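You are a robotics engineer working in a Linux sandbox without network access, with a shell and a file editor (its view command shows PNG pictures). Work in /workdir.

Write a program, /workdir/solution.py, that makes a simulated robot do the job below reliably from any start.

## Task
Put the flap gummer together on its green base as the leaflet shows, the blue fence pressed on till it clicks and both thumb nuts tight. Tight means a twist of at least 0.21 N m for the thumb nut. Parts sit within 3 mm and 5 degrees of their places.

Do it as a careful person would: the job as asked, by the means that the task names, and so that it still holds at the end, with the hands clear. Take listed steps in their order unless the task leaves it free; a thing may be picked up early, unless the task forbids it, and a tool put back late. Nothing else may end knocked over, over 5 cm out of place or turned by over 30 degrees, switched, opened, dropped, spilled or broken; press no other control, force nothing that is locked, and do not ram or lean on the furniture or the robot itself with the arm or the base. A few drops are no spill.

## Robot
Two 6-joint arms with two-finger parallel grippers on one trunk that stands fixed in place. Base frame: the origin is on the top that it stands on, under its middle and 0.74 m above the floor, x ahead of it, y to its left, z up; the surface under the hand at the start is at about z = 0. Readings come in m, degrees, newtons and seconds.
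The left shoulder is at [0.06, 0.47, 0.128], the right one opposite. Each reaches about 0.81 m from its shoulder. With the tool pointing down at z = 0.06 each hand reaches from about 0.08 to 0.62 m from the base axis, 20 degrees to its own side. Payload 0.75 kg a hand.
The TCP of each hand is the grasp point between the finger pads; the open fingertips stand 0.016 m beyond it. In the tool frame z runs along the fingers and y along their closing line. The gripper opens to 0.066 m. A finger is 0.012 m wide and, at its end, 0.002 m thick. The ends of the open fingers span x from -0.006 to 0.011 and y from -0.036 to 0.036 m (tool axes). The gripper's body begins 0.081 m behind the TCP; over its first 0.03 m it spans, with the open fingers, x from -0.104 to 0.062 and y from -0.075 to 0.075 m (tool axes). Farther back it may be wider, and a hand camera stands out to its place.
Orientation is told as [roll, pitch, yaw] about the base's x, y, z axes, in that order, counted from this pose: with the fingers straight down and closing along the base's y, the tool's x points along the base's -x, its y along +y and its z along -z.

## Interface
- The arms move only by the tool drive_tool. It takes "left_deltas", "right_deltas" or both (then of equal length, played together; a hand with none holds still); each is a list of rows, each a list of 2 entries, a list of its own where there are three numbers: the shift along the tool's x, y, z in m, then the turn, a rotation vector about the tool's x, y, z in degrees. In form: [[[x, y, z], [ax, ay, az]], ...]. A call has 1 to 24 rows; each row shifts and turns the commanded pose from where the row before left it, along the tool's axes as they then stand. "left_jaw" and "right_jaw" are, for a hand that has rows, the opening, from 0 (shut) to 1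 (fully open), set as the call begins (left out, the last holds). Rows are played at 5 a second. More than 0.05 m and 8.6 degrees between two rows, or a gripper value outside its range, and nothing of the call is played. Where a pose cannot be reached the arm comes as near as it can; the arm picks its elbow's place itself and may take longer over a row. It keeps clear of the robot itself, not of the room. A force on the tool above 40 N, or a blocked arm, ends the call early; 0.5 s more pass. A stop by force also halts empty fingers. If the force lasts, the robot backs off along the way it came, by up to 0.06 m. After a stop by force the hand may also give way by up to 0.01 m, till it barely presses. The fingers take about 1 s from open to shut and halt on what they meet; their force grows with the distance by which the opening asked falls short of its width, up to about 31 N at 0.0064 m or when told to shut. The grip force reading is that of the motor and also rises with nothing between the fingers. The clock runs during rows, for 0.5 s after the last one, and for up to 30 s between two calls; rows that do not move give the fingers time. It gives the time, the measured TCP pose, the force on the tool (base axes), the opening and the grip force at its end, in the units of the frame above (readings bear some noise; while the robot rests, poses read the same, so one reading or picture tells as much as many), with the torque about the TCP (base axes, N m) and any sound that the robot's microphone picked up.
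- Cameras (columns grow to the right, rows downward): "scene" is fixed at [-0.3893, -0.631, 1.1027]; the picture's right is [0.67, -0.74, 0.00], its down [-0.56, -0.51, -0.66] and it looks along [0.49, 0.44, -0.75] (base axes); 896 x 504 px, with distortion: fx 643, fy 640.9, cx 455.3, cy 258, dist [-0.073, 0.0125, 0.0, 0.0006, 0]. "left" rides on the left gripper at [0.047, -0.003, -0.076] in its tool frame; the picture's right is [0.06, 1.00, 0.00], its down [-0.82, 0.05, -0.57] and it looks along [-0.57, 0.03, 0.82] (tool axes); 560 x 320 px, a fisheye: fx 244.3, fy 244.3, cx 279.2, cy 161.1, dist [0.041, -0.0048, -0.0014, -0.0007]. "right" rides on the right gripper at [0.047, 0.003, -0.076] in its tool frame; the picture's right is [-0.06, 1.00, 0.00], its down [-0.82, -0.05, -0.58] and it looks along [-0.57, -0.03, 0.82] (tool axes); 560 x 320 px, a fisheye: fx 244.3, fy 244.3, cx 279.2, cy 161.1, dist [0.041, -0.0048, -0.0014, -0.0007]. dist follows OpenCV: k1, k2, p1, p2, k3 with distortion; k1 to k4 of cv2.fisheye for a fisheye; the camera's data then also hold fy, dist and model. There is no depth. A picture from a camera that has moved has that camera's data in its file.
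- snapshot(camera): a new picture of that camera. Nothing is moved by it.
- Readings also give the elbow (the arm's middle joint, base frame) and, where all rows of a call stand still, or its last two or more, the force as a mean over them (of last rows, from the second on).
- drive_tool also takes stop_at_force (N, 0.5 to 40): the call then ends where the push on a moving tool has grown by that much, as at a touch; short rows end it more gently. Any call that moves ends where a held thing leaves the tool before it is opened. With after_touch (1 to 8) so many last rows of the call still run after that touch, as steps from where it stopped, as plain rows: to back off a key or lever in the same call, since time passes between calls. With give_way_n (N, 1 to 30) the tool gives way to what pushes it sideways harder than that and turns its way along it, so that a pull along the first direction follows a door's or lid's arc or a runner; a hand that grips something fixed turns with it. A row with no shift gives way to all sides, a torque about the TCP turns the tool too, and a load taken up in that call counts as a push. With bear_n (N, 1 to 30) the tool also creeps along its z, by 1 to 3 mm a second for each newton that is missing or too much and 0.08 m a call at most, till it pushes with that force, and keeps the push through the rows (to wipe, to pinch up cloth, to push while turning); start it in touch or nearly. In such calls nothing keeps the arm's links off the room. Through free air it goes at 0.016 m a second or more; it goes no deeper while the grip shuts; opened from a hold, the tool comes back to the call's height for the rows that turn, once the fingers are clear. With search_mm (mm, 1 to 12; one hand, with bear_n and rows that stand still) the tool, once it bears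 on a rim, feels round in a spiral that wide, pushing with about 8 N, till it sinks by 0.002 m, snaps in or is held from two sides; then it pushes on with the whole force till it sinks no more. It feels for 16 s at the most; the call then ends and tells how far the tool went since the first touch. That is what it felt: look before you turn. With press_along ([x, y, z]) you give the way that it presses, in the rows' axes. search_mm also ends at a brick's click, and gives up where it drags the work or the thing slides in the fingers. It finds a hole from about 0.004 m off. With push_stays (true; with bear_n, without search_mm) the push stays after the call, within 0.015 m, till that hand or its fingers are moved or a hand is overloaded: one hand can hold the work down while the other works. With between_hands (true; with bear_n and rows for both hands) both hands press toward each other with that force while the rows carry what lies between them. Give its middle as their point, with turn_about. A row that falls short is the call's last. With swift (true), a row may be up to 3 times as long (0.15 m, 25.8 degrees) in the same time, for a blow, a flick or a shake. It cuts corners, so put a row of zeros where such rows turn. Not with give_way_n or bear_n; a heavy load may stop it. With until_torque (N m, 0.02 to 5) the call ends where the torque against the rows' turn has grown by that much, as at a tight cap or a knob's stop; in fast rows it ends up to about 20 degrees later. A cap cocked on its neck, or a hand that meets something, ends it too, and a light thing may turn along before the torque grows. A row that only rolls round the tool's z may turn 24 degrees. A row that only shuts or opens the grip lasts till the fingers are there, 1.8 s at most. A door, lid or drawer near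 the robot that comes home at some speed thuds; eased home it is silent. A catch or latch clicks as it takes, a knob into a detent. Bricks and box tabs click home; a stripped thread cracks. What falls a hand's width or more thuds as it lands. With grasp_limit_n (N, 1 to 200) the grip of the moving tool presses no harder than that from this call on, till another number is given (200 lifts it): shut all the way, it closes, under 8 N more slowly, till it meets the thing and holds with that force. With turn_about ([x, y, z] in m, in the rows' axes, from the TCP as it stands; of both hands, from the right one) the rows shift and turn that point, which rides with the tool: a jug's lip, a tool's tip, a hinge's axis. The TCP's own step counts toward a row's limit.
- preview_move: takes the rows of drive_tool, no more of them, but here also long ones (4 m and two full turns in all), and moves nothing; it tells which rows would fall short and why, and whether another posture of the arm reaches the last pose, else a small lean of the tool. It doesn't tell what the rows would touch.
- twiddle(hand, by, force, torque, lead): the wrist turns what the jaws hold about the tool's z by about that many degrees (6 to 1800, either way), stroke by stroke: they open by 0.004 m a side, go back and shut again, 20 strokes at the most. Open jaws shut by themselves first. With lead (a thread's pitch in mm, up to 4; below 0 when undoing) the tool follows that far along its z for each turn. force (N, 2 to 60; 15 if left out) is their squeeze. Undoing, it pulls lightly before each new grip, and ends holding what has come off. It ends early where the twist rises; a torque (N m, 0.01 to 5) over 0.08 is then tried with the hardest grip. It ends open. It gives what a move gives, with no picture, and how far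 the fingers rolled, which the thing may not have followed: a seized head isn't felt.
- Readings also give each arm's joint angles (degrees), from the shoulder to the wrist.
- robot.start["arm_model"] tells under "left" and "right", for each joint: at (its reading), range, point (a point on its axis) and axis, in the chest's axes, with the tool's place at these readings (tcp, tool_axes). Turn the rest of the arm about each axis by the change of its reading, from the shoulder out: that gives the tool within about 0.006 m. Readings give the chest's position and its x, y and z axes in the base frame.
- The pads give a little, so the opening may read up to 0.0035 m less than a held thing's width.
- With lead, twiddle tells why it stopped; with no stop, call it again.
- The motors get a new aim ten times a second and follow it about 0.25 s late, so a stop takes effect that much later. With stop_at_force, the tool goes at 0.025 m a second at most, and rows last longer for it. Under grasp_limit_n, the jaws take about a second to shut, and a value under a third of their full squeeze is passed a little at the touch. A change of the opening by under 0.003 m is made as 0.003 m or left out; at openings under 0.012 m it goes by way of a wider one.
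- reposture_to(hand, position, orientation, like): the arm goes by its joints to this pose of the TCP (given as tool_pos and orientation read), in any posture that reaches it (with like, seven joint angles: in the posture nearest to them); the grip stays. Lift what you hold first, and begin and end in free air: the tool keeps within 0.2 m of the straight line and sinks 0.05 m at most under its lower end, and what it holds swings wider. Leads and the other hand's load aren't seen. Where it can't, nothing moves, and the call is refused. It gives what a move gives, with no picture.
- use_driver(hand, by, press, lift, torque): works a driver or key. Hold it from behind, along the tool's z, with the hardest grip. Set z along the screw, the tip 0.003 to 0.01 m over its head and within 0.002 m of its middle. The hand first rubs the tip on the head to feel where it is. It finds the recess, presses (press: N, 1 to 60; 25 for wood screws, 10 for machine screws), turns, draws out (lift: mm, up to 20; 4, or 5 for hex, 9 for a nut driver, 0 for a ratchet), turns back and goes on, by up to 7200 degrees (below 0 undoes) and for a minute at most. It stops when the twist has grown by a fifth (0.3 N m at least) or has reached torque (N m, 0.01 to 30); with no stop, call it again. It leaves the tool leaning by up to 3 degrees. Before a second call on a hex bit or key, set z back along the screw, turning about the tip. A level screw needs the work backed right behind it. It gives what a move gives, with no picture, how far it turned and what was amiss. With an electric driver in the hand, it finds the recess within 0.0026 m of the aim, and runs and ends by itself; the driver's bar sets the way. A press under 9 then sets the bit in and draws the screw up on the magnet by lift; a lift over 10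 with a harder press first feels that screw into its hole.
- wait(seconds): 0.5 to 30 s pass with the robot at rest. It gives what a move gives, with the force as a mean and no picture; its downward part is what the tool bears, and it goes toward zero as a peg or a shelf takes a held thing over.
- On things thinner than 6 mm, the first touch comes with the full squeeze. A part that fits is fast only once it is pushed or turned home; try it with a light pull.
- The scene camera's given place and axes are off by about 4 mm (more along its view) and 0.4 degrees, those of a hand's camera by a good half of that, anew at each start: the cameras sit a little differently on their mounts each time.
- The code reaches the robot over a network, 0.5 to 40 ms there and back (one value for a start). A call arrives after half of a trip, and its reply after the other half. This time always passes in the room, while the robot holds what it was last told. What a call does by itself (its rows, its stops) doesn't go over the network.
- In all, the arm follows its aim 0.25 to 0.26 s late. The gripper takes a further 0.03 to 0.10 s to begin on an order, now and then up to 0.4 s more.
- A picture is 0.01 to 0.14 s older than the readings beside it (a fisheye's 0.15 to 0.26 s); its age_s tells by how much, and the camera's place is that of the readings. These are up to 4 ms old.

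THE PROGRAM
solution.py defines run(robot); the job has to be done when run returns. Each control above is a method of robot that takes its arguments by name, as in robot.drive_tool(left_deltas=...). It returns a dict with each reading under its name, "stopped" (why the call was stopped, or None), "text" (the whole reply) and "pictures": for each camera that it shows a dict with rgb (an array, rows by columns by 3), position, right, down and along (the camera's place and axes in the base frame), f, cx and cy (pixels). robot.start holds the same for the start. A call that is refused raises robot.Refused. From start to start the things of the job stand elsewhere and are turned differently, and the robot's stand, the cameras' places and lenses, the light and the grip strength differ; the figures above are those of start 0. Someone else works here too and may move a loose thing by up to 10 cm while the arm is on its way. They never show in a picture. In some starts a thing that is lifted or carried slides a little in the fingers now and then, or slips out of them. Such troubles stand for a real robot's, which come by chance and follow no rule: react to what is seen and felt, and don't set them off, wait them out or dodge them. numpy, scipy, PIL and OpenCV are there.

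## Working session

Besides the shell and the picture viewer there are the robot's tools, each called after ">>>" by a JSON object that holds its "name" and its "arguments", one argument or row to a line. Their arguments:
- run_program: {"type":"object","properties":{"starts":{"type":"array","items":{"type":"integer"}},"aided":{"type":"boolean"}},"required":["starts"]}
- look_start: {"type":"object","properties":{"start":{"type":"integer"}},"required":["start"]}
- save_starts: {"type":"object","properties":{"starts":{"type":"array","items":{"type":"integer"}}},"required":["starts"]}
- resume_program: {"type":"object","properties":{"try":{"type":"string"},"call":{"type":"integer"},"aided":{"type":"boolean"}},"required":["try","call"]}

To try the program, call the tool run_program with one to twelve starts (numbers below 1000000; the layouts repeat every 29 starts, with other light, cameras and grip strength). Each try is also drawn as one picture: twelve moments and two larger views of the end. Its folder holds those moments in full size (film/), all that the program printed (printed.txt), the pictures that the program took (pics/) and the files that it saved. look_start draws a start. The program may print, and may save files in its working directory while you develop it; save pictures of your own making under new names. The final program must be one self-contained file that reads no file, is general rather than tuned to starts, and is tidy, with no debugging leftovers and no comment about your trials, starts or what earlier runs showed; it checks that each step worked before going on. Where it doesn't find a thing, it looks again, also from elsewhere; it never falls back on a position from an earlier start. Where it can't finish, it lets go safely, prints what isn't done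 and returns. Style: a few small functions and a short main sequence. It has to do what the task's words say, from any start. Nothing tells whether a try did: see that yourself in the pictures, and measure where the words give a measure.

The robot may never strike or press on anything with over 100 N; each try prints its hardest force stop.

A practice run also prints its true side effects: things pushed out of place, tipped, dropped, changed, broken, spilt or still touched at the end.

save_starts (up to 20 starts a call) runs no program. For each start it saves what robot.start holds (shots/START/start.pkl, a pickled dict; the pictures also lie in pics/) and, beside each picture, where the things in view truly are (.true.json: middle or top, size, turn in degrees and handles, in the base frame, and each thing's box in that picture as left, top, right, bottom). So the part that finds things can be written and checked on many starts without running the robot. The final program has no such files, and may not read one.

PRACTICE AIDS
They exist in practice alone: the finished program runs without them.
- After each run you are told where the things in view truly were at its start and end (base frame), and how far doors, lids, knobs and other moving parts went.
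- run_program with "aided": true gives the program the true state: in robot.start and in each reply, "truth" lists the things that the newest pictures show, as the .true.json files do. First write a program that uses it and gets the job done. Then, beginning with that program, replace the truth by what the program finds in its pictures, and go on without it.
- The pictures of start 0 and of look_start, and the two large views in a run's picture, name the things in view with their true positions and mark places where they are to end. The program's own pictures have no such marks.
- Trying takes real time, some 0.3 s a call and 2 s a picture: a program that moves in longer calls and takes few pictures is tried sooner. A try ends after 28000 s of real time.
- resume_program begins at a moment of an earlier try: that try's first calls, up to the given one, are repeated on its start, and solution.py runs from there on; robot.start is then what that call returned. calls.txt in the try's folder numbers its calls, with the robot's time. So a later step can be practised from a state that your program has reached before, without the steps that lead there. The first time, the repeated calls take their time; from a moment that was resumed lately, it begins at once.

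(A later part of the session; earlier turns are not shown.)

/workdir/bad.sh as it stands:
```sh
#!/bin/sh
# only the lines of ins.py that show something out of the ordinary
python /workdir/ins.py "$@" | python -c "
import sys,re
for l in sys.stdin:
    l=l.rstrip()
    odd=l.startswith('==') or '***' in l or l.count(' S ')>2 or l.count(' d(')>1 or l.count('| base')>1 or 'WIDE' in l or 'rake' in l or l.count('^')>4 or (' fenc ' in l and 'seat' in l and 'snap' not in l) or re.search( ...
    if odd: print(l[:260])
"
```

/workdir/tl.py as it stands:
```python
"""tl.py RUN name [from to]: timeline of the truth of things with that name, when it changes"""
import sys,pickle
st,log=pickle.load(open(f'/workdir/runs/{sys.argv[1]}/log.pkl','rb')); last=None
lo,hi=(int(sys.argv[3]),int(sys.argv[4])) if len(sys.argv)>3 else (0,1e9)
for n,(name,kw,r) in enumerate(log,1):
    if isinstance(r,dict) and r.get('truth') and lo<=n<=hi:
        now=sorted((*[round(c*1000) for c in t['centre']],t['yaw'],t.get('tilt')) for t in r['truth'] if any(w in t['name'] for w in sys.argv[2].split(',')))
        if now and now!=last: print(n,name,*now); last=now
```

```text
 974 !! drive_tool F [1.5, 1.8, -0.9] {'stopped': 'stopped in row 18 (right hand): the torque grew by the amount asked; the commanded pose is now the measured one', 'stopped in row 18 (right hand)': 'the torque grew by the amount asked; the commanded pose is now the measured one'}
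 975   stroke 78.0 0.0 0.0292 True
 976    opened [0.0 0.0 -0.0 | -0.0 -0.0 0.2] 0.1
 981 MOVE tighten nut right score 0 turn
 986    base 0.80 647 [-0.5 0.7 0.2 | 0.3 0.2 -0.1]
 986    nut 0.80 [0.1 0.5 0.9 | -0.0 0.0 0.0] aim [-1.7 -2.8 26.8 | 0.4 0.5 0.0]
 988    base 0.86 628 [-0.7 0.5 -1.0 | 0.3 0.2 -0.1]
 988    nut 0.75 [-0.6 0.3 -0.6 | -0.0 -0.0 0.0] aim [-1.2 -2.0 16.8 | 0.4 0.1 0.0]
 990    base 0.83 575 [-0.5 0.5 -0.3 | 0.4 0.2 -0.2]
 990    nut 0.74 [-0.2 0.3 0.1 | -0.0 -0.0 0.0] aim [1.1 0.6 0.1 | 0.2 -0.2 -0.0]
 996   twists [0.08 0.19 0.23 0.29 0.4 ] idle 0.06 w 0.0292  33.4
 997    opened [-0.3 0.1 0.7 | -0.2 -0.1 0.8] 0.0
                                                                                                                                                                                                                                                                                                                                                                                                                                                                                                                                                                                                                                                                                                                                                                                                                                                                                                                                                                                                                                                                                                                                                                                                                                                                                                                                                                                                                                                                                                                                                            cpu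 146 calls 1003

start 88: the program ran to its end; ended at 1204 s after 806 calls; force stops 0; side effects: none; picture: runs/043_start88/film.png
truly, at the start (base frame, m): paste pan middle [0.343, 0.293, 0.011], turned -88.0 degrees; bearing block middle [0.255, -0.076, 0.018], turned -93.0 degrees; bearing block middle [0.408, -0.268, 0.018], turned -42.0 degrees; bearing block middle [0.072, -0.25, 0.018], turned 103.0 degrees; bearing block middle [0.417, 0.179, 0.018], turned 149.0 degrees; gumming roller middle [0.198, 0.361, 0.03], turned -86.0 degrees; rubber roller middle [0.1, 0.219, 0.018], turned 114.0 degrees; feed board middle [0.394, 0.505, 0.01], turned 66.0 degrees; delivery board middle [0.56, 0.491, 0.005], turned -129.0 degrees; bearing cap middle [0.446, 0.055, 0.008], turned 105.0 degrees; bearing cap middle [0.361, -0.107, 0.008], turned 25.0 degrees; tie bar middle [0.466, 0.318, 0.005], turned -121.0 degrees; paper fence middle [0.269, -0.172, 0.008], turned 136.0 degrees; thumb nut middle [0.399, -0.178, 0.008], turned -9.0 degrees; thumb nut middle [0.112, -0.1, 0.008], turned 113.0 degrees; leaflet middle [0.516, -0.52, 0.133], turned -90.0 degrees
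truly, at the end (base frame, m): paste pan middle [0.263, 0.099, 0.023], turned -90.0 degrees; bearing block middle [0.261, 0.172, 0.067], turned 90.0 degrees; bearing block middle [0.261, 0.027, 0.067], turned -90.0 degrees; bearing block middle [0.263, 0.027, 0.03], turned -90.0 degrees; bearing block middle [0.262, 0.172, 0.03], turned 90.0 degrees; gumming roller middle [0.263, 0.09, 0.044], turned -90.0 degrees; rubber roller middle [0.261, 0.098, 0.08], turned 90.0 degrees; feed board middle [0.202, 0.099, 0.062], turned -90.0 degrees; delivery board middle [0.321, 0.1, 0.057], turned -90.0 degrees; bearing cap middle [0.262, 0.173, 0.093], turned -90.0 degrees; bearing cap middle [0.262, 0.028, 0.095], turned -92.0 degrees; tie bar middle [0.281, 0.1, 0.107], turned -90.0 degrees; paper fence middle [0.202, 0.157, 0.07], turned 90.0 degrees; thumb nut middle [0.281, 0.172, 0.118], turned -54.0 degrees; thumb nut middle [0.281, 0.028, 0.12], turned -41.0 degrees; letter f block middle [0.333, -0.39, 0.012], turned -92.0 degrees
| -0.1 -0.1 0.0]
 769 !! drive_tool F [1.7, -0.5, 1.2] {'stopped': 'stopped in row 10 (left hand): the torque grew by the amount asked; the commanded pose is now the measured one', 'stopped in row 10 (left hand)': 'the torque grew by the amount asked; the commanded pose is now the measured one'}
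 770   stroke -34.0 -0.02 0.0291 True
 771    opened [0.3 0.2 0.0 | -0.1 0.1 0.1] 0.1
 775 MOVE tighten nut left score 0 turn
 780    base 0.72 504 [-0.0 -0.2 0.0 | -0.3 0.1 -0.0]
 780    nut 0.92 [-0.1 0.1 0.6 | 0.0 -0.0 0.0] aim [-0.4 0.3 32.0 | -0.1 -0.1 0.0]
 782    base 0.62 441 [-0.0 0.6 -0.6 | -0.1 0.1 0.2]
 782    nut 0.78 [-0.1 0.3 1.0 | 0.0 0.0 0.0] aim [-1.0 1.1 21.0 | -0.1 -0.0 0.0]
 784    base 0.62 428 [-0.6 0.8 -1.2 | -0.0 0.3 0.3]
 784    nut 0.75 [-0.4 0.1 1.5 | -0.0 -0.0 0.0] aim [-1.0 1.2 -0.1 | -0.1 -0.0 0.0]
 798   twists [0.21 0.22 0.12 0.14 0.14 0.27 0.28 0.3  0.27 0.3  0.31 0.39] idle 0.07 w 0.0294  33.0
 799    opened [0.0 0.1 0.0 | -0.0 0.0 -0.0] 0.0
                                                                                                                                                                                                                                                                                                                                                                                                                                                                                                                                                                                                                                                                                                                                                                                                                                                                                                                                                                                                                                                                                                                                                                                                                                                                                                                                                                                                                                                                                                                                                            cpu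 117 calls 806

start 89: the program ran to its end; ended at 852 s after 677 calls; force stops 0; side effects: none; picture: runs/043_start89/film.png
truly, at the start (base frame, m): paste pan middle [0.418, 0.527, 0.011], turned 76.0 degrees; bearing block middle [0.1, 0.014, 0.018], turned -91.0 degrees; bearing block middle [0.15, 0.229, 0.018], turned 144.0 degrees; bearing block middle [0.168, -0.04, 0.018], turned -118.0 degrees; bearing block middle [0.412, -0.092, 0.018], turned 88.0 degrees; gumming roller middle [0.65, 0.426, 0.019], turned 49.0 degrees; rubber roller middle [0.263, 0.367, 0.018], turned -153.0 degrees; feed board middle [0.343, 0.667, 0.01], turned 22.0 degrees; delivery board middle [0.517, 0.565, 0.005], turned -96.0 degrees; bearing cap middle [0.484, -0.065, 0.008], turned -18.0 degrees; bearing cap middle [0.257, -0.007, 0.008], turned -99.0 degrees; tie bar middle [0.449, 0.299, 0.005], turned -107.0 degrees; paper fence middle [0.236, 0.072, 0.008], turned 4.0 degrees; thumb nut middle [0.154, 0.088, 0.008], turned -11.0 degrees; thumb nut middle [0.454, 0.067, 0.008], turned -129.0 degrees; roller rest middle [0.282, 0.485, 0.018], turned -90.0 degrees
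truly, at the end (base frame, m): paste pan middle [0.312, 0.2, 0.023], turned 90.0 degrees; bearing block middle [0.1, 0.014, 0.018], turned -91.0 degrees; bearing block middle [0.312, 0.273, 0.03], turned -90.0 degrees; bearing block middle [0.312, 0.128, 0.03], turned 90.0 degrees; bearing block middle [0.412, -0.092, 0.018], turned 88.0 degrees; gumming roller middle [0.312, 0.192, 0.044], turned -90.0 degrees; rubber roller middle [0.263, 0.367, 0.018], turned -153.0 degrees; feed board middle [0.252, 0.2, 0.052], turned -90.0 degrees; delivery board middle [0.372, 0.2, 0.057], turned -90.0 degrees; bearing cap middle [0.484, -0.065, 0.008], turned -18.0 degrees; bearing cap middle [0.257, -0.007, 0.008], turned -99.0 degrees; tie bar middle [0.449, 0.299, 0.005], turned -107.0 degrees; paper fence middle [0.556, 0.641, 0.008], turned -21.0 degrees; thumb nut middle [0.154, 0.088, 0.008], turned -11.0 degrees; thumb nut middle [0.454, 0.067, 0.008], turned -129.0 degrees; letter a block middle [0.383, -0.42, 0.012], turned -88.0 degrees
| 0.0 -0.0 -0.0] F [-0.7, 1.4, 2.6] 
 656    pushed 8 [0.1 -0.5 -4.5 | -0.1 -0.1 0.1] F [1.1, 0.4, 12.5] 
 657    pushed 10 [0.1 -0.4 -4.5 | -0.1 -0.1 0.1] F [0.3, 2.8, 15.7] 
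 658    pushed 12 [0.2 -0.4 -4.5 | -0.1 -0.2 -0.0] F [-0.2, 4.4, 19.0] 
 659    pushed 15 [0.5 -0.4 -5.0 | -0.2 -0.2 -0.3] F [-3.0, 6.0, 26.5] 
the paper fence does not go onto its guides
giving up on the paper fence; not done: fill paper fence, fill bearing block, fill bearing block, fill rubber roller, fill bearing cap, fill bearing cap, fill tie bar, fill thumb nut, fill thumb nut, tighten thumb nut, tighten thumb nut
 665    held 0.88 129 [1.0 0.2 -1.4 | 0.0 -0.2 0.2]
 667    lowered -1 [-0.3 -0.3 -1.2 | 0.0 -0.1 0.0] F [0.3, -0.2, 2.4] 
 668    lowered -4 [0.3 -0.6 -3.7 | 0.1 -0.1 -0.1] F [0.4, 0.7, 2.7] 
 669    lowered -6 [-0.5 0.4 -3.7 | 0.0 0.3 0.5] F [-6.7, -1.5, 4.1] 
 670    lowered -8 [-0.7 0.8 -3.8 | 0.2 0.2 0.4] F [0.6, -0.1, 9.3] 
 672    opened [0.1 -0.0 -0.2 | 0.0 0.0 -0.0] 0.1
                                                                                                                                                                                                                                                                                                                                                                                                                                                                                                                                                                                                                                                                                                                                                                                                                                                                                                                                                                                                                                                                                                                                                                                                                                                                                                                                                                                                                                                                                                                                                            cpu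 75 calls 677

start 90: the program ran to its end; ended at 1238 s after 847 calls; force stops 0; side effects: none; picture: runs/043_start90/film.png
truly, at the start (base frame, m): paste pan middle [0.431, 0.348, 0.011], turned -67.0 degrees; bearing block middle [0.368, -0.224, 0.018], turned 123.0 degrees; bearing block middle [0.307, -0.134, 0.018], turned 129.0 degrees; bearing block middle [0.369, 0.199, 0.018], turned -146.0 degrees; bearing block middle [0.368, -0.285, 0.018], turned 97.0 degrees; gumming roller middle [0.254, 0.321, 0.03], turned -91.0 degrees; rubber roller middle [0.305, 0.503, 0.018], turned -4.0 degrees; feed board middle [0.07, 0.273, 0.01], turned -94.0 degrees; delivery board middle [0.476, 0.543, 0.005], turned 35.0 degrees; bearing cap middle [0.218, -0.157, 0.008], turned 69.0 degrees; bearing cap middle [0.451, -0.166, 0.008], turned 110.0 degrees; tie bar middle [0.599, 0.271, 0.005], turned -157.0 degrees; paper fence middle [0.118, -0.234, 0.008], turned -157.0 degrees; thumb nut middle [0.482, -0.092, 0.008], turned -122.0 degrees; thumb nut middle [0.467, 0.034, 0.008], turned -174.0 degrees; roller rest middle [0.29, 0.329, 0.018], turned -91.0 degrees
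truly, at the end (base frame, m): paste pan middle [0.312, 0.05, 0.023], turned -90.0 degrees; bearing block middle [0.312, 0.123, 0.067], turned 90.0 degrees; bearing block middle [0.312, -0.023, 0.067], turned -90.0 degrees; bearing block middle [0.313, 0.122, 0.03], turned -90.0 degrees; bearing block middle [0.312, -0.023, 0.03], turned -90.0 degrees; gumming roller middle [0.312, 0.04, 0.044], turned -90.0 degrees; rubber roller middle [0.312, 0.049, 0.08], turned -90.0 degrees; feed board middle [0.252, 0.049, 0.062], turned -90.0 degrees; delivery board middle [0.373, 0.049, 0.057], turned 90.0 degrees; bearing cap middle [0.313, -0.023, 0.093], turned -90.0 degrees; bearing cap middle [0.312, 0.123, 0.093], turned -90.0 degrees; tie bar middle [0.331, 0.049, 0.106], turned 90.0 degrees; paper fence middle [0.252, 0.107, 0.07], turned 90.0 degrees; thumb nut middle [0.331, -0.022, 0.118], turned -57.0 degrees; thumb nut middle [0.331, 0.122, 0.118], turned 112.0 degrees; letter g block middle [0.377, -0.375, 0.012], turned -83.0 degrees
.1 0.6 1.1 | -0.0 0.0 0.0] aim [-2.8 1.0 0.9 | -0.2 -0.1 0.0]
 819 !! drive_tool F [-0.7, 0.5, 0.0] {'stopped': 'stopped in row 20 (right hand): the torque grew by the amount asked; the commanded pose is now the measured one', 'stopped in row 20 (right hand)': 'the torque grew by the amount asked; the commanded pose is now the measured one'}
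 820   stroke 98.0 -0.01 0.0294 True
 821    opened [-0.1 -0.1 0.0 | 0.1 -0.0 0.0] 0.0
 826 MOVE tighten nut right score 0 turn
 831    base 0.83 669 [0.4 -0.3 -0.2 | -0.1 -0.0 -0.1]
 831    nut 0.81 [0.1 0.6 1.1 | -0.0 0.0 -0.0] aim [-1.8 -0.7 26.0 | 0.2 0.1 0.0]
 833    base 0.80 618 [0.1 -0.3 -0.3 | 0.1 -0.1 -0.1]
 833    nut 0.84 [-0.1 0.8 0.7 | -0.1 -0.0 0.0] aim [1.1 1.5 19.1 | 0.1 -0.1 -0.0]
 835    base 0.81 560 [0.1 -0.3 -0.4 | 0.0 -0.1 -0.0]
 835    nut 0.67 [-0.2 0.5 0.1 | -0.0 -0.0 0.0] aim [1.0 1.4 -1.1 | 0.1 -0.1 -0.0]
 839   twists [0.44 0.32] idle 0.08 w 0.0299  24.0
 840    opened [0.0 0.3 -0.3 | 0.0 0.0 0.3] 0.1
                                                                                                                                                                                                                                                                                                                                                                                                                                                                                                                                                                                                                                                                                                                                                                                                                                                                                                                                                                                                                                                                                                                                                                                                                                                                                                                                                                                                                                                                                                                                                            cpu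 113 calls 847

start 91: the program ran to its end; ended at 1435 s after 995 calls; force stops 0; side effects: none; picture: runs/043_start91/film.png
truly, at the start (base frame, m): paste pan middle [0.168, 0.155, 0.011], turned -122.0 degrees; bearing block middle [0.159, 0.03, 0.018], turned -80.0 degrees; bearing block middle [0.423, -0.237, 0.018], turned -36.0 degrees; bearing block middle [0.158, -0.244, 0.018], turned -114.0 degrees; bearing block middle [0.326, -0.251, 0.018], turned 12.0 degrees; gumming roller middle [0.341, 0.366, 0.023], turned 3.0 degrees; rubber roller middle [0.296, 0.23, 0.018], turned -164.0 degrees; feed board middle [0.144, 0.307, 0.01], turned -94.0 degrees; delivery board middle [0.498, 0.371, 0.005], turned 92.0 degrees; bearing cap middle [0.48, 0.138, 0.008], turned -162.0 degrees; bearing cap middle [0.584, -0.194, 0.008], turned 55.0 degrees; tie bar middle [0.423, 0.059, 0.005], turned 97.0 degrees; paper fence middle [0.267, -0.233, 0.008], turned -32.0 degrees; thumb nut middle [0.085, -0.23, 0.008], turned -149.0 degrees; thumb nut middle [0.471, -0.116, 0.008], turned 63.0 degrees; roller rest middle [0.282, 0.335, 0.018], turned -90.0 degrees
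truly, at the end (base frame, m): paste pan middle [0.312, 0.049, 0.023], turned 91.0 degrees; bearing block middle [0.311, 0.122, 0.03], turned 90.0 degrees; bearing block middle [0.311, -0.022, 0.067], turned 90.0 degrees; bearing block middle [0.311, -0.022, 0.03], turned 90.0 degrees; bearing block middle [0.311, 0.123, 0.067], turned -90.0 degrees; gumming roller middle [0.312, 0.041, 0.044], turned -90.0 degrees; rubber roller middle [0.311, 0.052, 0.08], turned -90.0 degrees; feed board middle [0.252, 0.05, 0.062], turned -90.0 degrees; delivery board middle [0.354, 0.051, 0.036], turned 84.0 degrees; bearing cap middle [0.312, 0.123, 0.093], turned 90.0 degrees; bearing cap middle [0.313, -0.022, 0.093], turned -90.0 degrees; tie bar middle [0.345, 0.081, 0.044], turned 85.0 degrees; paper fence middle [0.252, 0.108, 0.07], turned -90.0 degrees; thumb nut middle [0.085, -0.23, 0.008], turned -149.0 degrees; thumb nut middle [0.471, -0.116, 0.008], turned 63.0 degrees; letter g block middle [0.377, -0.375, 0.012], turned -83.0 degrees
 0.46 0.20 90 [-0.3 -6.6 0.9 | 1.1 0.4 -5.8]
 603    base 0.63 327 [-0.1 0.0 -0.4 | -0.0 -0.0 0.2]
 603   check base 0.63 part 0.44 0.23 79 [-0.1 -6.2 0.3 | 1.0 -0.5 -5.8]
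 605    base 0.64 358 [0.1 -0.4 -0.4 | -0.2 0.0 0.1]
 605   check base 0.64 part 0.46 0.23 80 [-0.2 -6.0 1.3 | 1.1 -0.2 -5.8]
the tie bar does not sit right
 608 MOVE tie bar left score -17.4 relay grip [-41.0 0.0 18.1 | 0.0 6.0 0.0] from [337.8 44.2 89.5 | 0.0 0.0 92.9] to [455.6 119.9 0.0 | 0.0 0.0 -68.8]
 611    follow 0.34 0.20 80 [-0.8 -6.5 1.8 | 0.1 -0.1 -8.5]
 611    follow 0.60 0.29 113 [7.8 -9.2 -34.3 | -0.0 -0.1 -8.6]
 613    follow 0.26 0.16 70 [4.0 -2.2 -1.8 | -0.0 0.0 -0.0]
 613    follow 0.52 0.30 84 [8.1 -4.7 -4.8 | 0.0 0.0 -0.1]
the tie bar is not where it was
no tie bar is to be seen
no tie bar is to be seen
no hand can take the tie bar
no hand can take the tie bar
giving up on the tie bar; not done: fill tie bar, fill thumb nut, fill thumb nut, tighten thumb nut, tighten thumb nut
                                                                                                                                                                                                                                                                                                                                                                                                                                                                                                                                                                                                                                                                                                                                                                                                                                                                                                                                                                                                                                                                                                                                                                                                                                                                                                                                                                                                                                                                                                                                                            cpu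 161 calls 995

start 92: the program ran to its end; ended at 1239 s after 835 calls; force stops 0; side effects: none; picture: runs/043_start92/film.png
truly, at the start (base frame, m): paste pan middle [0.113, 0.293, 0.011], turned -31.0 degrees; bearing block middle [0.1, 0.035, 0.018], turned -115.0 degrees; bearing block middle [0.435, 0.07, 0.018], turned 96.0 degrees; bearing block middle [0.436, 0.01, 0.018], turned 72.0 degrees; bearing block middle [0.315, -0.145, 0.018], turned -163.0 degrees; gumming roller middle [0.223, 0.322, 0.03], turned -92.0 degrees; rubber roller middle [0.301, 0.226, 0.018], turned 1.0 degrees; feed board middle [0.301, 0.503, 0.01], turned 34.0 degrees; delivery board middle [0.383, 0.277, 0.005], turned -83.0 degrees; bearing cap middle [0.446, -0.166, 0.008], turned 140.0 degrees; bearing cap middle [0.076, -0.239, 0.008], turned 25.0 degrees; tie bar middle [0.463, 0.221, 0.005], turned -93.0 degrees; paper fence middle [0.357, -0.207, 0.008], turned -59.0 degrees; thumb nut middle [0.136, -0.114, 0.008], turned 0.0 degrees; thumb nut middle [0.257, -0.222, 0.008], turned 139.0 degrees; leaflet middle [0.597, 0.037, 0.133], turned -89.0 degrees
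truly, at the end (base frame, m): paste pan middle [0.263, 0.049, 0.023], turned -90.0 degrees; bearing block middle [0.262, -0.022, 0.069], turned 90.0 degrees; bearing block middle [0.262, 0.122, 0.03], turned 90.0 degrees; bearing block middle [0.262, 0.122, 0.067], turned -90.0 degrees; bearing block middle [0.262, -0.022, 0.03], turned 90.0 degrees; gumming roller middle [0.262, 0.04, 0.044], turned -90.0 degrees; rubber roller middle [0.262, 0.049, 0.081], turned 90.0 degrees; feed board middle [0.203, 0.049, 0.062], turned -90.0 degrees; delivery board middle [0.322, 0.05, 0.057], turned -90.0 degrees; bearing cap middle [0.263, 0.122, 0.093], turned -90.0 degrees; bearing cap middle [0.262, -0.022, 0.095], turned 90.0 degrees; tie bar middle [0.499, 0.22, 0.012], turned -91.0 degrees; paper fence middle [0.203, 0.107, 0.07], turned -89.0 degrees; thumb nut middle [0.136, -0.114, 0.008], turned 0.0 degrees; thumb nut middle [0.257, -0.222, 0.008], turned 139.0 degrees; leaflet middle [0.516, -0.57, 0.133], turned -90.0 degrees
 611    follow 0.43 0.37 87 [-4.6 -1.2 -11.0 | 0.1 0.1 0.4]
 611    follow 0.63 0.38 123 [-6.7 -1.4 -18.4 | 0.0 0.2 -0.1]
 613    follow 0.66 0.27 171 [4.1 0.4 5.7 | -0.0 -0.1 -0.0]
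 615    follow 0.61 0.24 160 [4.1 0.4 2.0 | 0.0 0.0 0.0]
 615       trim [ 0.    0.    0.    1.64 -0.09 -1.12] [ 1.4  4.6 -1.   0.3]
 616       trim [ 0.    0.    0.    1.56 -0.1  -1.21] [ 1.5  4.3 -0.8  0.5]
 617       trim [ 0.    0.    0.    1.32 -0.02 -0.44] [ 1.1  3.7 -0.6 -0.2]
 618       trim [ 0.    0.    0.    1.45 -0.01 -0.96] [ 1.2  4.1 -0.6  0.3]
 619       trim [ 0.    0.    0.    1.21 -0.05 -0.89] [ 1.2  3.4 -0.5  0.3]
 623    grasp miss [4.7 -0.9 5.3 | 0.7 -4.6 -0.2]
 624    width 9.2 [5.3 0.0 5.0 | 0.0 -4.6 0.0]
the fingers missed the tie bar
no hand can take the tie bar
no hand can take the tie bar
no hand can take the tie bar
no hand can take the tie bar
giving up on the tie bar; not done: fill tie bar, fill thumb nut, fill thumb nut, tighten thumb nut, tighten thumb nut
                                                                                                                                                                                                                                                                                                                                                                                                                                                                                                                                                                                                                                                                                                                                                                                                                                                                                                                                                                                                                                                                                                                                                                                                                                                                                                                                                                                                                                                                                                                                                            cpu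 147 calls 835

start 93: the program ran to its end; ended at 1255 s after 886 calls; force stops 0; side effects: none; picture: runs/043_start93/film.png
truly, at the start (base frame, m): paste pan middle [0.466, 0.201, 0.011], turned 39.0 degrees; bearing block middle [0.244, 0.216, 0.018], turned -85.0 degrees; bearing block middle [0.136, -0.049, 0.018], turned 79.0 degrees; bearing block middle [0.099, 0.026, 0.018], turned 13.0 degrees; bearing block middle [0.409, -0.224, 0.018], turned -174.0 degrees; gumming roller middle [0.077, 0.237, 0.019], turned -57.0 degrees; rubber roller middle [0.483, 0.45, 0.028], turned -103.0 degrees; feed board middle [0.359, 0.525, 0.01], turned -37.0 degrees; delivery board middle [0.494, 0.408, 0.005], turned -92.0 degrees; bearing cap middle [0.477, -0.095, 0.008], turned 124.0 degrees; bearing cap middle [0.354, -0.272, 0.008], turned -147.0 degrees; tie bar middle [0.593, 0.396, 0.005], turned 74.0 degrees; paper fence middle [0.339, -0.172, 0.008], turned 29.0 degrees; thumb nut middle [0.068, -0.186, 0.008], turned 93.0 degrees; thumb nut middle [0.468, 0.026, 0.008], turned -73.0 degrees; roller rest middle [0.282, 0.335, 0.018], turned -90.0 degrees
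truly, at the end (base frame, m): paste pan middle [0.312, 0.05, 0.023], turned 90.0 degrees; bearing block middle [0.312, 0.121, 0.03], turned -90.0 degrees; bearing block middle [0.312, 0.122, 0.067], turned 90.0 degrees; bearing block middle [0.311, -0.022, 0.067], turned -90.0 degrees; bearing block middle [0.311, -0.022, 0.03], turned 90.0 degrees; gumming roller middle [0.312, 0.042, 0.044], turned -90.0 degrees; rubber roller middle [0.312, 0.05, 0.08], turned -90.0 degrees; feed board middle [0.252, 0.05, 0.062], turned -90.0 degrees; delivery board middle [0.372, 0.05, 0.057], turned -90.0 degrees; bearing cap middle [0.313, -0.023, 0.093], turned -90.0 degrees; bearing cap middle [0.313, 0.122, 0.093], turned 90.0 degrees; tie bar middle [0.33, 0.05, 0.106], turned 90.0 degrees; paper fence middle [0.252, 0.108, 0.07], turned -90.0 degrees; thumb nut middle [0.331, -0.022, 0.118], turned 84.0 degrees; thumb nut middle [0.331, 0.122, 0.118], turned -128.0 degrees; letter f block middle [0.383, -0.44, 0.012], turned -92.0 degrees
3 -0.3 0.3 | 0.1 0.0 0.0] aim [-3.1 -0.4 0.3 | -0.1 -0.2 0.0]
 858 !! drive_tool F [1.3, 2.4, 1.5] {'stopped': 'stopped in row 20 (right hand): the torque grew by the amount asked; the commanded pose is now the measured one', 'stopped in row 20 (right hand)': 'the torque grew by the amount asked; the commanded pose is now the measured one'}
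 859   stroke 101.0 0.02 0.0295 True
 860    opened [0.4 -0.2 -0.0 | 0.1 0.1 0.2] 0.0
 865 MOVE tighten nut right score 0 turn
 870    base 0.76 601 [0.1 0.4 0.1 | -0.0 -0.3 0.0]
 870    nut 0.71 [0.6 -0.1 -0.2 | 0.0 0.0 0.0] aim [-2.2 -3.5 26.9 | 0.5 0.3 0.0]
 872    base 0.78 562 [0.0 0.5 0.3 | 0.1 -0.2 0.0]
 872    nut 0.77 [0.4 -0.3 -0.5 | 0.0 0.0 0.0] aim [0.9 1.0 16.7 | -0.1 0.2 -0.0]
 874    base 0.72 478 [-0.3 -0.1 -0.0 | -0.0 -0.1 -0.0]
 874    nut 0.71 [0.6 -0.3 -0.3 | 0.1 0.1 0.0] aim [-0.1 0.0 -0.4 | -0.2 -0.1 0.0]
 878   twists [0.29 0.36 0.42] idle 0.06 w 0.0295  21.0
 879    opened [0.3 0.9 -0.1 | -0.1 -0.3 1.0] 0.0
                                                                                                                                                                                                                                                                                                                                                                                                                                                                                                                                                                                                                                                                                                                                                                                                                                                                                                                                                                                                                                                                                                                                                                                                                                                                                                                                                                                                                                                                                                                                                            cpu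 118 calls 886

start 94: the program ran to its end; ended at 1234 s after 850 calls; force stops 0; side effects: none; picture: runs/043_start94/film.png
truly, at the start (base frame, m): paste pan middle [0.422, 0.19, 0.011], turned 169.0 degrees; bearing block middle [0.515, -0.298, 0.018], turned 48.0 degrees; bearing block middle [0.312, -0.109, 0.018], turned -119.0 degrees; bearing block middle [0.211, -0.124, 0.018], turned -78.0 degrees; bearing block middle [0.418, -0.106, 0.018], turned -156.0 degrees; gumming roller middle [0.089, 0.298, 0.019], turned 47.0 degrees; rubber roller middle [0.129, 0.01, 0.018], turned -42.0 degrees; feed board middle [0.279, 0.494, 0.01], turned 11.0 degrees; delivery board middle [0.532, 0.435, 0.005], turned -154.0 degrees; bearing cap middle [0.1, -0.103, 0.008], turned -99.0 degrees; bearing cap middle [0.459, 0.082, 0.008], turned -161.0 degrees; tie bar middle [0.511, 0.176, 0.005], turned -92.0 degrees; paper fence middle [0.367, -0.203, 0.008], turned 39.0 degrees; thumb nut middle [0.418, 0.014, 0.008], turned -143.0 degrees; thumb nut middle [0.471, -0.182, 0.008], turned -12.0 degrees; roller rest middle [0.282, 0.335, 0.018], turned -90.0 degrees
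truly, at the end (base frame, m): paste pan middle [0.312, 0.049, 0.023], turned -90.0 degrees; bearing block middle [0.312, -0.023, 0.03], turned 90.0 degrees; bearing block middle [0.312, 0.123, 0.067], turned -90.0 degrees; bearing block middle [0.313, 0.122, 0.03], turned -90.0 degrees; bearing block middle [0.312, -0.023, 0.067], turned 90.0 degrees; gumming roller middle [0.312, 0.04, 0.044], turned -90.0 degrees; rubber roller middle [0.313, 0.05, 0.08], turned 90.0 degrees; feed board middle [0.252, 0.049, 0.062], turned -90.0 degrees; delivery board middle [0.373, 0.05, 0.057], turned -90.0 degrees; bearing cap middle [0.312, -0.022, 0.093], turned 90.0 degrees; bearing cap middle [0.312, 0.122, 0.093], turned 90.0 degrees; tie bar middle [0.331, 0.05, 0.106], turned -90.0 degrees; paper fence middle [0.252, 0.107, 0.07], turned -90.0 degrees; thumb nut middle [0.331, 0.122, 0.118], turned 97.0 degrees; thumb nut middle [0.331, -0.022, 0.118], turned 55.0 degrees; letter g block middle [0.377, -0.375, 0.012], turned -83.0 degrees
4 | 0.0 -0.0 -0.0] aim [2.4 -0.4 1.4 | 0.1 0.0 0.0]
 823 !! drive_tool F [-0.9, -0.8, -0.2] {'stopped': 'stopped in row 20 (right hand): the torque grew by the amount asked; the commanded pose is now the measured one', 'stopped in row 20 (right hand)': 'the torque grew by the amount asked; the commanded pose is now the measured one'}
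 824   stroke 97.0 0.0 0.0294 True
 825    opened [0.0 0.4 -0.0 | -0.1 -0.0 -0.0] 0.1
 830 MOVE tighten nut right score 0 turn
 835    base 0.83 668 [0.5 0.2 -0.4 | 0.0 -0.2 -0.1]
 835    nut 0.79 [0.2 0.4 0.9 | -0.0 0.0 -0.0] aim [-2.9 -2.1 32.2 | 0.0 -0.3 -0.0]
 837    base 0.85 649 [-0.0 -0.1 -0.6 | 0.1 -0.1 -0.1]
 837    nut 0.81 [-0.0 0.3 0.2 | -0.0 -0.0 -0.0] aim [-1.0 -0.1 19.5 | 0.1 0.0 0.0]
 839    base 0.82 563 [-0.4 -0.2 -0.6 | 0.1 -0.0 -0.1]
 839    nut 0.72 [-0.2 0.3 0.1 | 0.0 -0.0 -0.0] aim [-0.4 0.1 0.5 | 0.1 0.0 0.0]
 843   twists [0.26 0.32 0.37] idle 0.03 w 0.0294  19.9
 844    opened [-1.0 1.3 -0.4 | -0.3 -0.2 0.9] 0.1
                                                                                                                                                                                                                                                                                                                                                                                                                                                                                                                                                                                                                                                                                                                                                                                                                                                                                                                                                                                                                                                                                                                                                                                                                                                                                                                                                                                                                                                                                                                                                            cpu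 115 calls 850
```

```bash
cd /workdir; ./bad.sh 043_ | cut -c1-230; python slips.py 043 | cut -c1-220
```

```text
== 043_start79
225 feed l -0.0 seat
   *** the feed board is not where it was
261 deli l -0.3 seat WIDE ^ ^ d(0.3,-0.8) v-0.4 | base 0.87 part 1.00 0.97 227 [0.1 -0.2 -0.3 | 0.2 0.1 -0.1]
488 cap l -1.0 seat WIDE ^ ^ d(0.6,-0.6) v41.8 S c(-1.9,-2.1,-0.8) v-0.6 | base 0.86 part 0.75 0.88 99 [-0.4 0.1 -1.1 | -0.3 -0.3 -0.5]
   *** cpu 118 calls 877
== 043_start83
   *** cpu 111 calls 849
== 043_start87
156 bloc r -1.7 seat
   *** the right arm stopped: stopped in row 5 (right hand): the held thing left the tool; the commanded pose is now
211 gumm l -0.3 seat ^ ^ ^ ^ ^ d(-0.5,-1.3) v-0.4 | base 0.85 part 0.82 0.90 45 [0.1 0.1 -0.1 | -0.1 0.1 -0.2]
   *** the bearing cap is not where it was
626 cap r -11.2 relay v-1.2
683 bar l -1.0 seat
   *** the left arm stopped: stopped in row 6 (left hand): the held thing left the tool; the commanded pose is now th
   *** cpu 146 calls 1003
== 043_start88
   *** cpu 117 calls 806
== 043_start89
223 feed l -0.0 seat <thud>
   *** the left arm stopped: stopped in row 18 (left hand): the held thing left the tool; the commanded pose is now t
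269 deli l -0.0 seat WIDE ^ ^ d(-0.2,0.1) v-0.1 | base 0.81 part 0.98 0.98 226 [-0.8 -0.9 0.2 | 0.0 -0.2 -0.1]
294 fenc l -0.2 seat ^ ^ d(-0.6,1.1) ^ ^ d(-2.0,1.5) ^ ^ d(-1.5,1.0)
   *** the paper fence does not go onto its guides v-1.5
355 fenc l -0.2 seat ^ ^ d(-0.5,1.4) ^ ^ d(-1.2,1.3) ^ ^ d(-1.6,0.9)
   *** the paper fence does not go onto its guides v-2.1
416 fenc l -0.6 seat ^ ^ d(-0.8,0.8) ^ ^ d(-1.6,1.3) ^ ^ d(-0.8,0.9)
   *** the paper fence does not go onto its guides v-3.4
480 fenc l -0.6 seat ^ ^ d(-0.8,0.9) ^ ^ d(-0.5,0.4) ^ ^ d(-1.3,0.4)
   *** the paper fence does not go onto its guides v-3.3
546 fenc l -1.5 seat ^ ^ d(-0.6,0.8) ^ ^ d(-0.8,1.4) ^ ^ d(-0.2,0.3)
   *** the paper fence does not go onto its guides v-4.0
611 fenc l -1.5 seat ^ ^ d(-1.4,0.7) ^ ^ d(0.1,0.5) ^ ^ d(-1.9,0.8)
   *** the paper fence does not go onto its guides
   *** giving up on the paper fence; not done: fill paper fence, fill bearing block, fill bearing block, fill rubber  v-3.8
   *** cpu 75 calls 677
== 043_start90
230 feed l -17.3 rake v-2.0
   *** cpu 113 calls 847
== 043_start91
92 bar l -11.2 relay v-1.9
570 bar l -0.0 seat ^ ^ d(0.5,0.2) v3.3 S c(-3.8,-10.2,-11.4) | base 0.61 part 0.46 0.20 90 [-0.3 -6.6 0.9 | 1.1 0.4 -5.8] | base 0.63 part 0.44 0.23 79 [-0.1 -6.2 0.3 | 1.0 -0.5 -5.8] | base 0.64 part 0.46 0.23 80 [-0.2 -6.0 1.3 
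   *** the tie bar does not sit right
608 bar l -17.4 relay
   *** the tie bar is not where it was
   *** no tie bar is to be seen
   *** no tie bar is to be seen
   *** no hand can take the tie bar
   *** no hand can take the tie bar
   *** giving up on the tie bar; not done: fill tie bar, fill thumb nut, fill thumb nut, tighten thumb nut, tighten t
   *** cpu 161 calls 995
== 043_start92
197 gumm l -0.0 seat WIDE ^ ^ d(-0.5,0.9) v3.8 S c(2.5,0.5,-0.7) v-0.9 | base 0.82 part 0.86 0.92 61 [2.1 0.4 -0.8 | 0.0 -0.2 0.0]
581 bar l -0.3 seat
   *** the left arm stopped: stopped in row 6 (left hand): the held thing left the tool; the commanded pose is now th
608 bar l -11.9 relay
   *** the fingers missed the tie bar
   *** no hand can take the tie bar
   *** no hand can take the tie bar
   *** no hand can take the tie bar
   *** no hand can take the tie bar
   *** giving up on the tie bar; not done: fill tie bar, fill thumb nut, fill thumb nut, tighten thumb nut, tighten t
   *** cpu 147 calls 835
== 043_start93
562 bar l -0.0 seat
   *** the tie bar is not where it was
   *** cpu 118 calls 886
== 043_start94
   *** the right arm stopped: stopped in row 7 (right hand): the held thing left the tool; the commanded pose is now
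   *** cpu 115 calls 850
043_start87 168 bearing block dt 1.8 calls 1 from [0.1933, -0.214, 0.0388] tool [ 0.1928 -0.2149  0.079 ] [] None
043_start87 695 tie bar dt 1.6 calls 1 from [0.4974, 0.1034, 0.0191] tool [0.4968 0.1031 0.076 ] [] None
043_start89 237 feed board dt 7.3 calls 4 from [0.346, 0.6643, 0.0189] tool [0.2447 0.2162 0.1284] [([0.141, 0.246, 0.006], 175)] thud
043_start92 594 tie bar dt 1.6 calls 1 from [0.4628, 0.2201, 0.0187] tool [0.4627 0.2204 0.0807] [([0.497, 0.22, 0.013], 120)] None
043_start94 390 bearing block dt 1.8 calls 1 from [0.4112, -0.0904, 0.0451] tool [ 0.4115 -0.0905  0.1074] [([0.402, -0.089, 0.018], 0)] None
```

```bash
cd /workdir && python tl.py 043_start89 'feed board' | head -20; echo; python tl.py 043_start91 'tie bar,delivery' | tail -32; echo; python tl.py 043_start92 'tie bar' | tail -20
```

```text
1 reposture_to (343, 667, 10, 22.0, 0)
234 drive_tool (342, 666, 70, 22.0, 0)
236 reposture_to (342, 667, 70, 22.0, 0)
237 drive_tool (141, 246, 6, -55.0, 175)
254 drive_tool (140, 246, 6, -55.0, 175)
255 drive_tool (141, 247, 65, -55.0, 175)
258 drive_tool (252, 201, 92, -89.0, 180)
260 drive_tool (252, 200, 67, -90.0, 179)
262 drive_tool (251, 201, 58, -90.0, 178)
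263 drive_tool (252, 200, 52, -90.0, 179)
265 drive_tool (252, 201, 52, -90.0, 179)
266 drive_tool (252, 201, 52, -90.0, 180)
314 drive_tool (252, 201, 52, -90.0, 179)
315 drive_tool (252, 200, 53, -90.0, 178)
317 drive_tool (252, 200, 53, -90.0, 179)
318 drive_tool (252, 200, 52, -90.0, 180)
326 drive_tool (252, 200, 52, -90.0, 179)
327 drive_tool (252, 200, 53, -90.0, 178)
329 drive_tool (252, 200, 53, -91.0, 178)
330 drive_tool (252, 200, 53, -91.0, 179)

1 reposture_to (423, 59, 5, 97.0, 0) (498, 371, 5, 92.0, 0)
106 drive_tool (424, 59, 5, 97.0, 0) (498, 371, 5, 92.0, 0)
107 drive_tool (423, 60, 62, 97.0, 1) (498, 371, 5, 92.0, 0)
109 reposture_to (422, 61, 62, 97.0, 1) (498, 371, 5, 92.0, 0)
110 drive_tool (340, 483, 65, 5.0, 1) (498, 371, 5, 92.0, 0)
112 drive_tool (336, 482, 13, 5.0, 1) (498, 371, 5, 92.0, 0)
113 drive_tool (337, 483, 5, 5.0, 0) (498, 371, 5, 92.0, 0)
289 drive_tool (337, 483, 5, 5.0, 0) (497, 371, 5, 92.0, 0)
290 drive_tool (337, 483, 5, 5.0, 0) (497, 372, 66, 92.0, 0)
293 drive_tool (337, 483, 5, 5.0, 0) (368, 48, 95, 90.0, 0)
295 drive_tool (337, 483, 5, 5.0, 0) (372, 49, 72, 90.0, 0)
297 drive_tool (337, 483, 5, 5.0, 0) (372, 51, 61, 90.0, 1)
298 drive_tool (337, 483, 5, 5.0, 0) (372, 50, 57, 90.0, 0)
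299 drive_tool (337, 483, 5, 5.0, 0) (372, 50, 57, 90.0, 1)
302 drive_tool (337, 483, 5, 5.0, 0) (372, 50, 57, 90.0, 0)
574 drive_tool (372, 50, 57, 90.0, 0) (387, 481, 5, 5.0, 0)
575 snapshot (372, 50, 57, 90.0, 0) (391, 481, 5, 5.0, 0)
576 drive_tool (372, 50, 57, 90.0, 0) (398, 480, 5, 5.0, 0)
583 drive_tool (372, 50, 57, 90.0, 0) (398, 480, 64, 5.0, 0)
585 reposture_to (372, 50, 57, 90.0, 0) (398, 480, 65, 5.0, 0)
586 drive_tool (327, 102, 161, 89.0, 1) (372, 50, 57, 90.0, 0)
588 drive_tool (331, 106, 141, 90.0, 1) (372, 50, 57, 90.0, 0)
590 drive_tool (329, 105, 141, 90.0, 1) (372, 50, 57, 90.0, 0)
591 drive_tool (330, 105, 133, 90.0, 2) (372, 50, 57, 90.0, 0)
592 drive_tool (331, 104, 131, 90.0, 7) (372, 50, 57, 90.0, 0)
593 drive_tool (331, 101, 128, 90.0, 17) (372, 50, 57, 90.0, 0)
594 drive_tool (332, 101, 127, 90.0, 18) (372, 50, 57, 90.0, 0)
595 drive_tool (337, 94, 121, 94.0, 27) (372, 50, 57, 90.0, 0)
596 reposture_to (337, 95, 121, 94.0, 27) (372, 50, 57, 90.0, 0)
598 drive_tool (345, 81, 44, 85.0, 107) (354, 51, 36, 84.0, 87)

1 reposture_to (463, 221, 5, -93.0, 0)
593 drive_tool (462, 221, 5, -93.0, 0)
594 drive_tool (497, 220, 13, -91.0, 120)
624 drive_tool (499, 220, 12, -91.0, 90)
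```

```bash
cd /workdir && awk '$1>=570 && $1<=601' runs/043_start91/printed.txt | cut -c1-200; python show.py 043_start91 573 575 577 584 587 589
```

```text
 570    base 0.83 588 [0.2 0.2 0.7 | 0.1 0.0 -0.0]
 570   check base 0.83 part 0.70 0.91 95 [-0.0 0.2 -0.6 | -0.5 0.5 0.0]
 570 MOVE tie bar left score -0.0 seat grip [3.0 0.0 18.0 | 0.0 0.0 0.0] from [333.2 482.6 -0.3 | 0.0 0.0 5.5] to [328.4 47.3 101.0 | 0.0 0.0 90.2]
 575    follow 1.00 0.98 189 [7.3 -2.2 0.3 | -0.0 -0.4 -0.2]
 577    follow 0.79 0.74 178 [-0.1 -7.2 1.0 | 0.1 -0.2 -0.0]
 579    follow 0.79 0.66 196 [0.9 0.5 -0.1 | -0.0 -0.3 0.1]
 579       trim [ 0.    0.    0.    0.27 -0.98  0.17] [ 3.4  0.7  0.  -0.4]
 580       trim [ 0.    0.    0.   -0.11  0.05 -0.04] [-0.2 -0.3 -0.   0.1]
 581    grasp miss [0.1 0.0 -0.9 | 0.3 0.1 -0.0]
 582    width 23.4 [-0.2 0.0 -1.8 | 0.0 -0.2 0.0]
 584    held 0.62 139 [-0.2 0.2 -1.7 | -0.0 -0.1 -0.2]
 587    held 0.68 152 [-0.2 0.3 -1.7 | -0.0 -0.4 -0.1]
 587    base 0.86 230 [0.7 0.3 -0.4 | 0.1 -0.2 0.0]
 587   over entry [-2.3 4.5 25.8 | 0.3 -0.2 -0.6]
 589    held 0.72 162 [-0.2 0.2 -1.8 | -0.0 -0.4 -0.1]
 589    base 0.93 203 [-0.9 1.2 0.1 | 0.1 -0.1 0.0]
 589   over entry [0.7 -1.1 5.7 | 0.4 -0.0 0.1]
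 589       trim [ 0.    0.    0.   -0.34  0.02  0.13] [-0.6  1.1  0.  -0.1]
 590       trim [ 0.    0.    0.    0.05 -0.18 -0.09] [-0.5 -0.5 -0.   0.1]
 591   dipped [0.5 0.2 -3.4 | 1.3 -0.8 -0.1] F [-1.8, 2.7, 1.0] 
 592    lowered 13 [-1.0 -1.2 17.3 | -0.2 0.2 -0.0] F [4.3, -5.5, 2.3] 
 593    lowered 1 [-1.5 -0.9 4.5 | -0.2 0.3 0.0] F [-0.5, -1.0, 4.0] 
 594    lowered -2 [-1.7 -2.4 3.3 | -0.3 0.6 0.1] F [2.4, -2.3, 8.3] 
 595 !! drive_tool F [-0.6, 1.9, -0.4] {'stopped': 'stopped in row 4 (left hand): it sank and bears again, or is held from two sides; the commanded pose is now the measured one', 'the left tool went s
 596       bear 6 {'search_mm': 3} F [-2.7, 4.2, -3.0]  
 596   caught 0 [-3.8 -10.2 -11.4 | -0.9 0.1 2.7] F [-2.7, 4.2, -3.0] 
 598    opened [-1.9 -4.3 -0.8 | 0.3 0.0 -0.4] 0.1
 601    base 0.61 209 [0.2 0.4 -0.2 | 0.1 -0.3 0.1]
 601   check base 0.61 part 0.46 0.20 90 [-0.3 -6.6 0.9 | 1.1 0.4 -5.8]Traceback (most recent call last):
  File "/workdir/show.py", line 32, in <module>
    im=R.picture(int(x)-first,3 if crop else 1.7,refit); ims.append(cv2.resize(im[250:850,480:1200],None,fx=.8,fy=.8) if crop else im)
  File "/workdir/show.py", line 17, in picture
    v=s.view(n); best={}
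  File "/workdir/show.py", line 8, in view
    name,kw,r=s.log[n-1]; side=kw['camera']; f=s.at(n)[0]
                               ~~^^^^^^^^^^
KeyError: 'camera'
```

View /workdir/v/a.png

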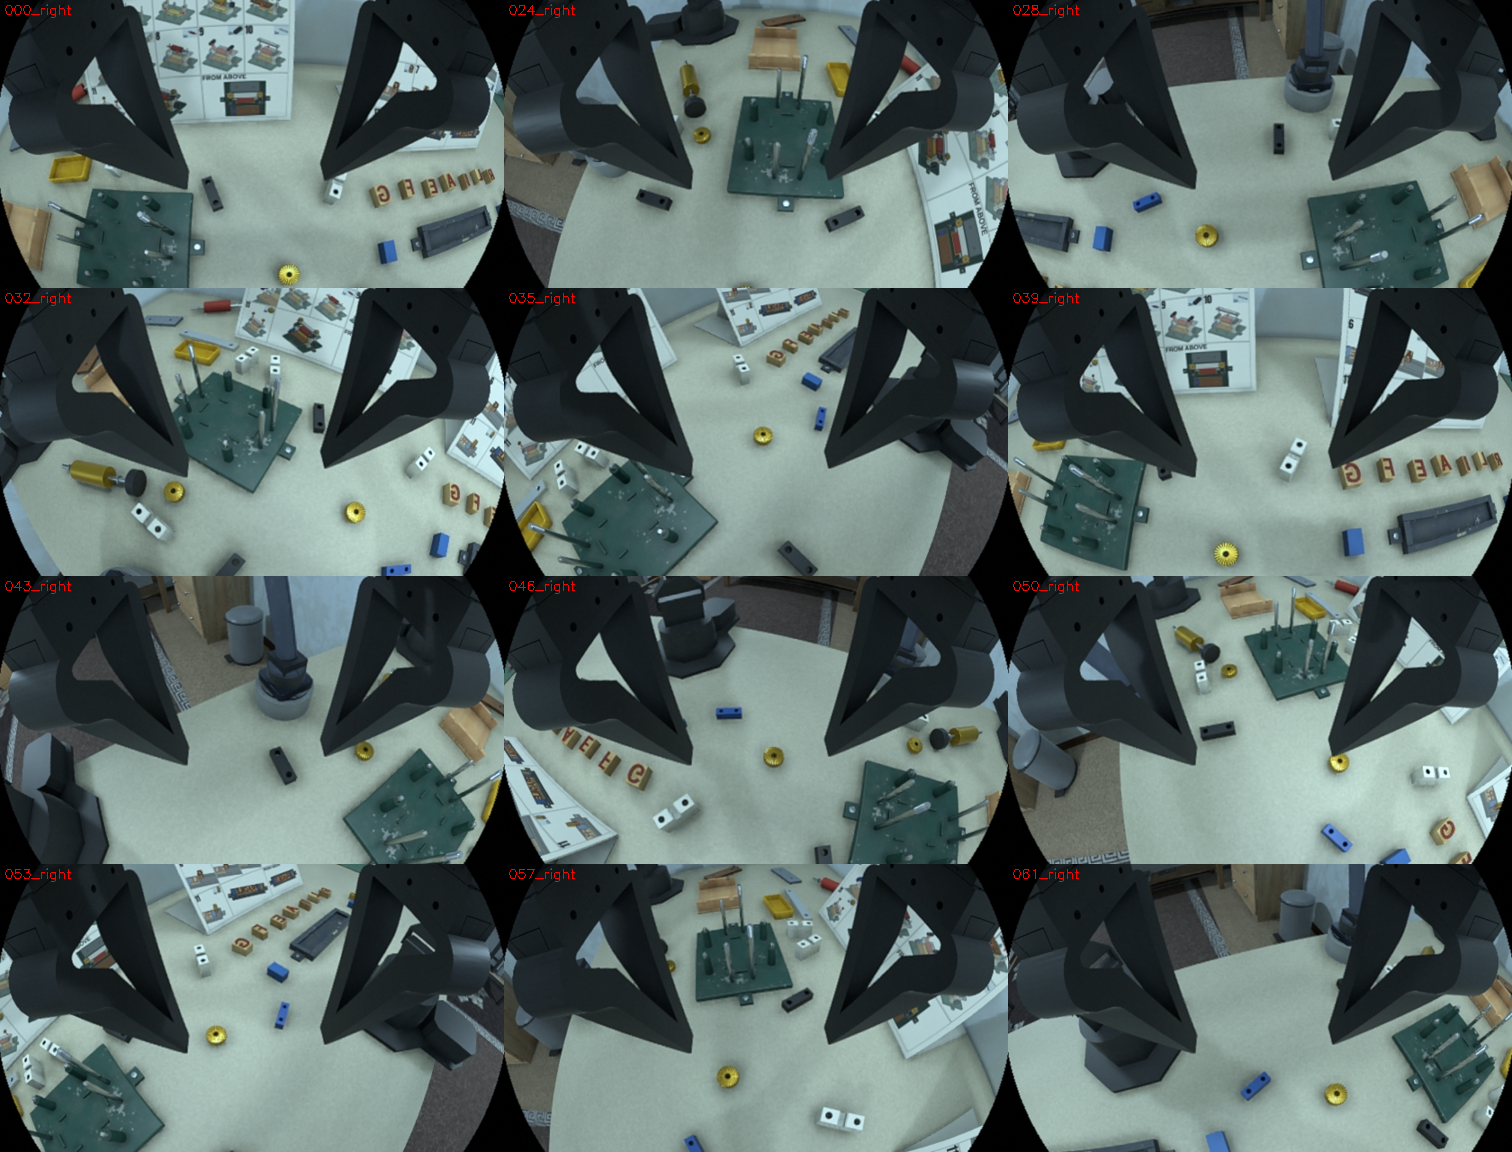

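```bash
cd /workdir && python show.py 043_start91 575 577 579 584 587 589
```

```text
(no output)
```

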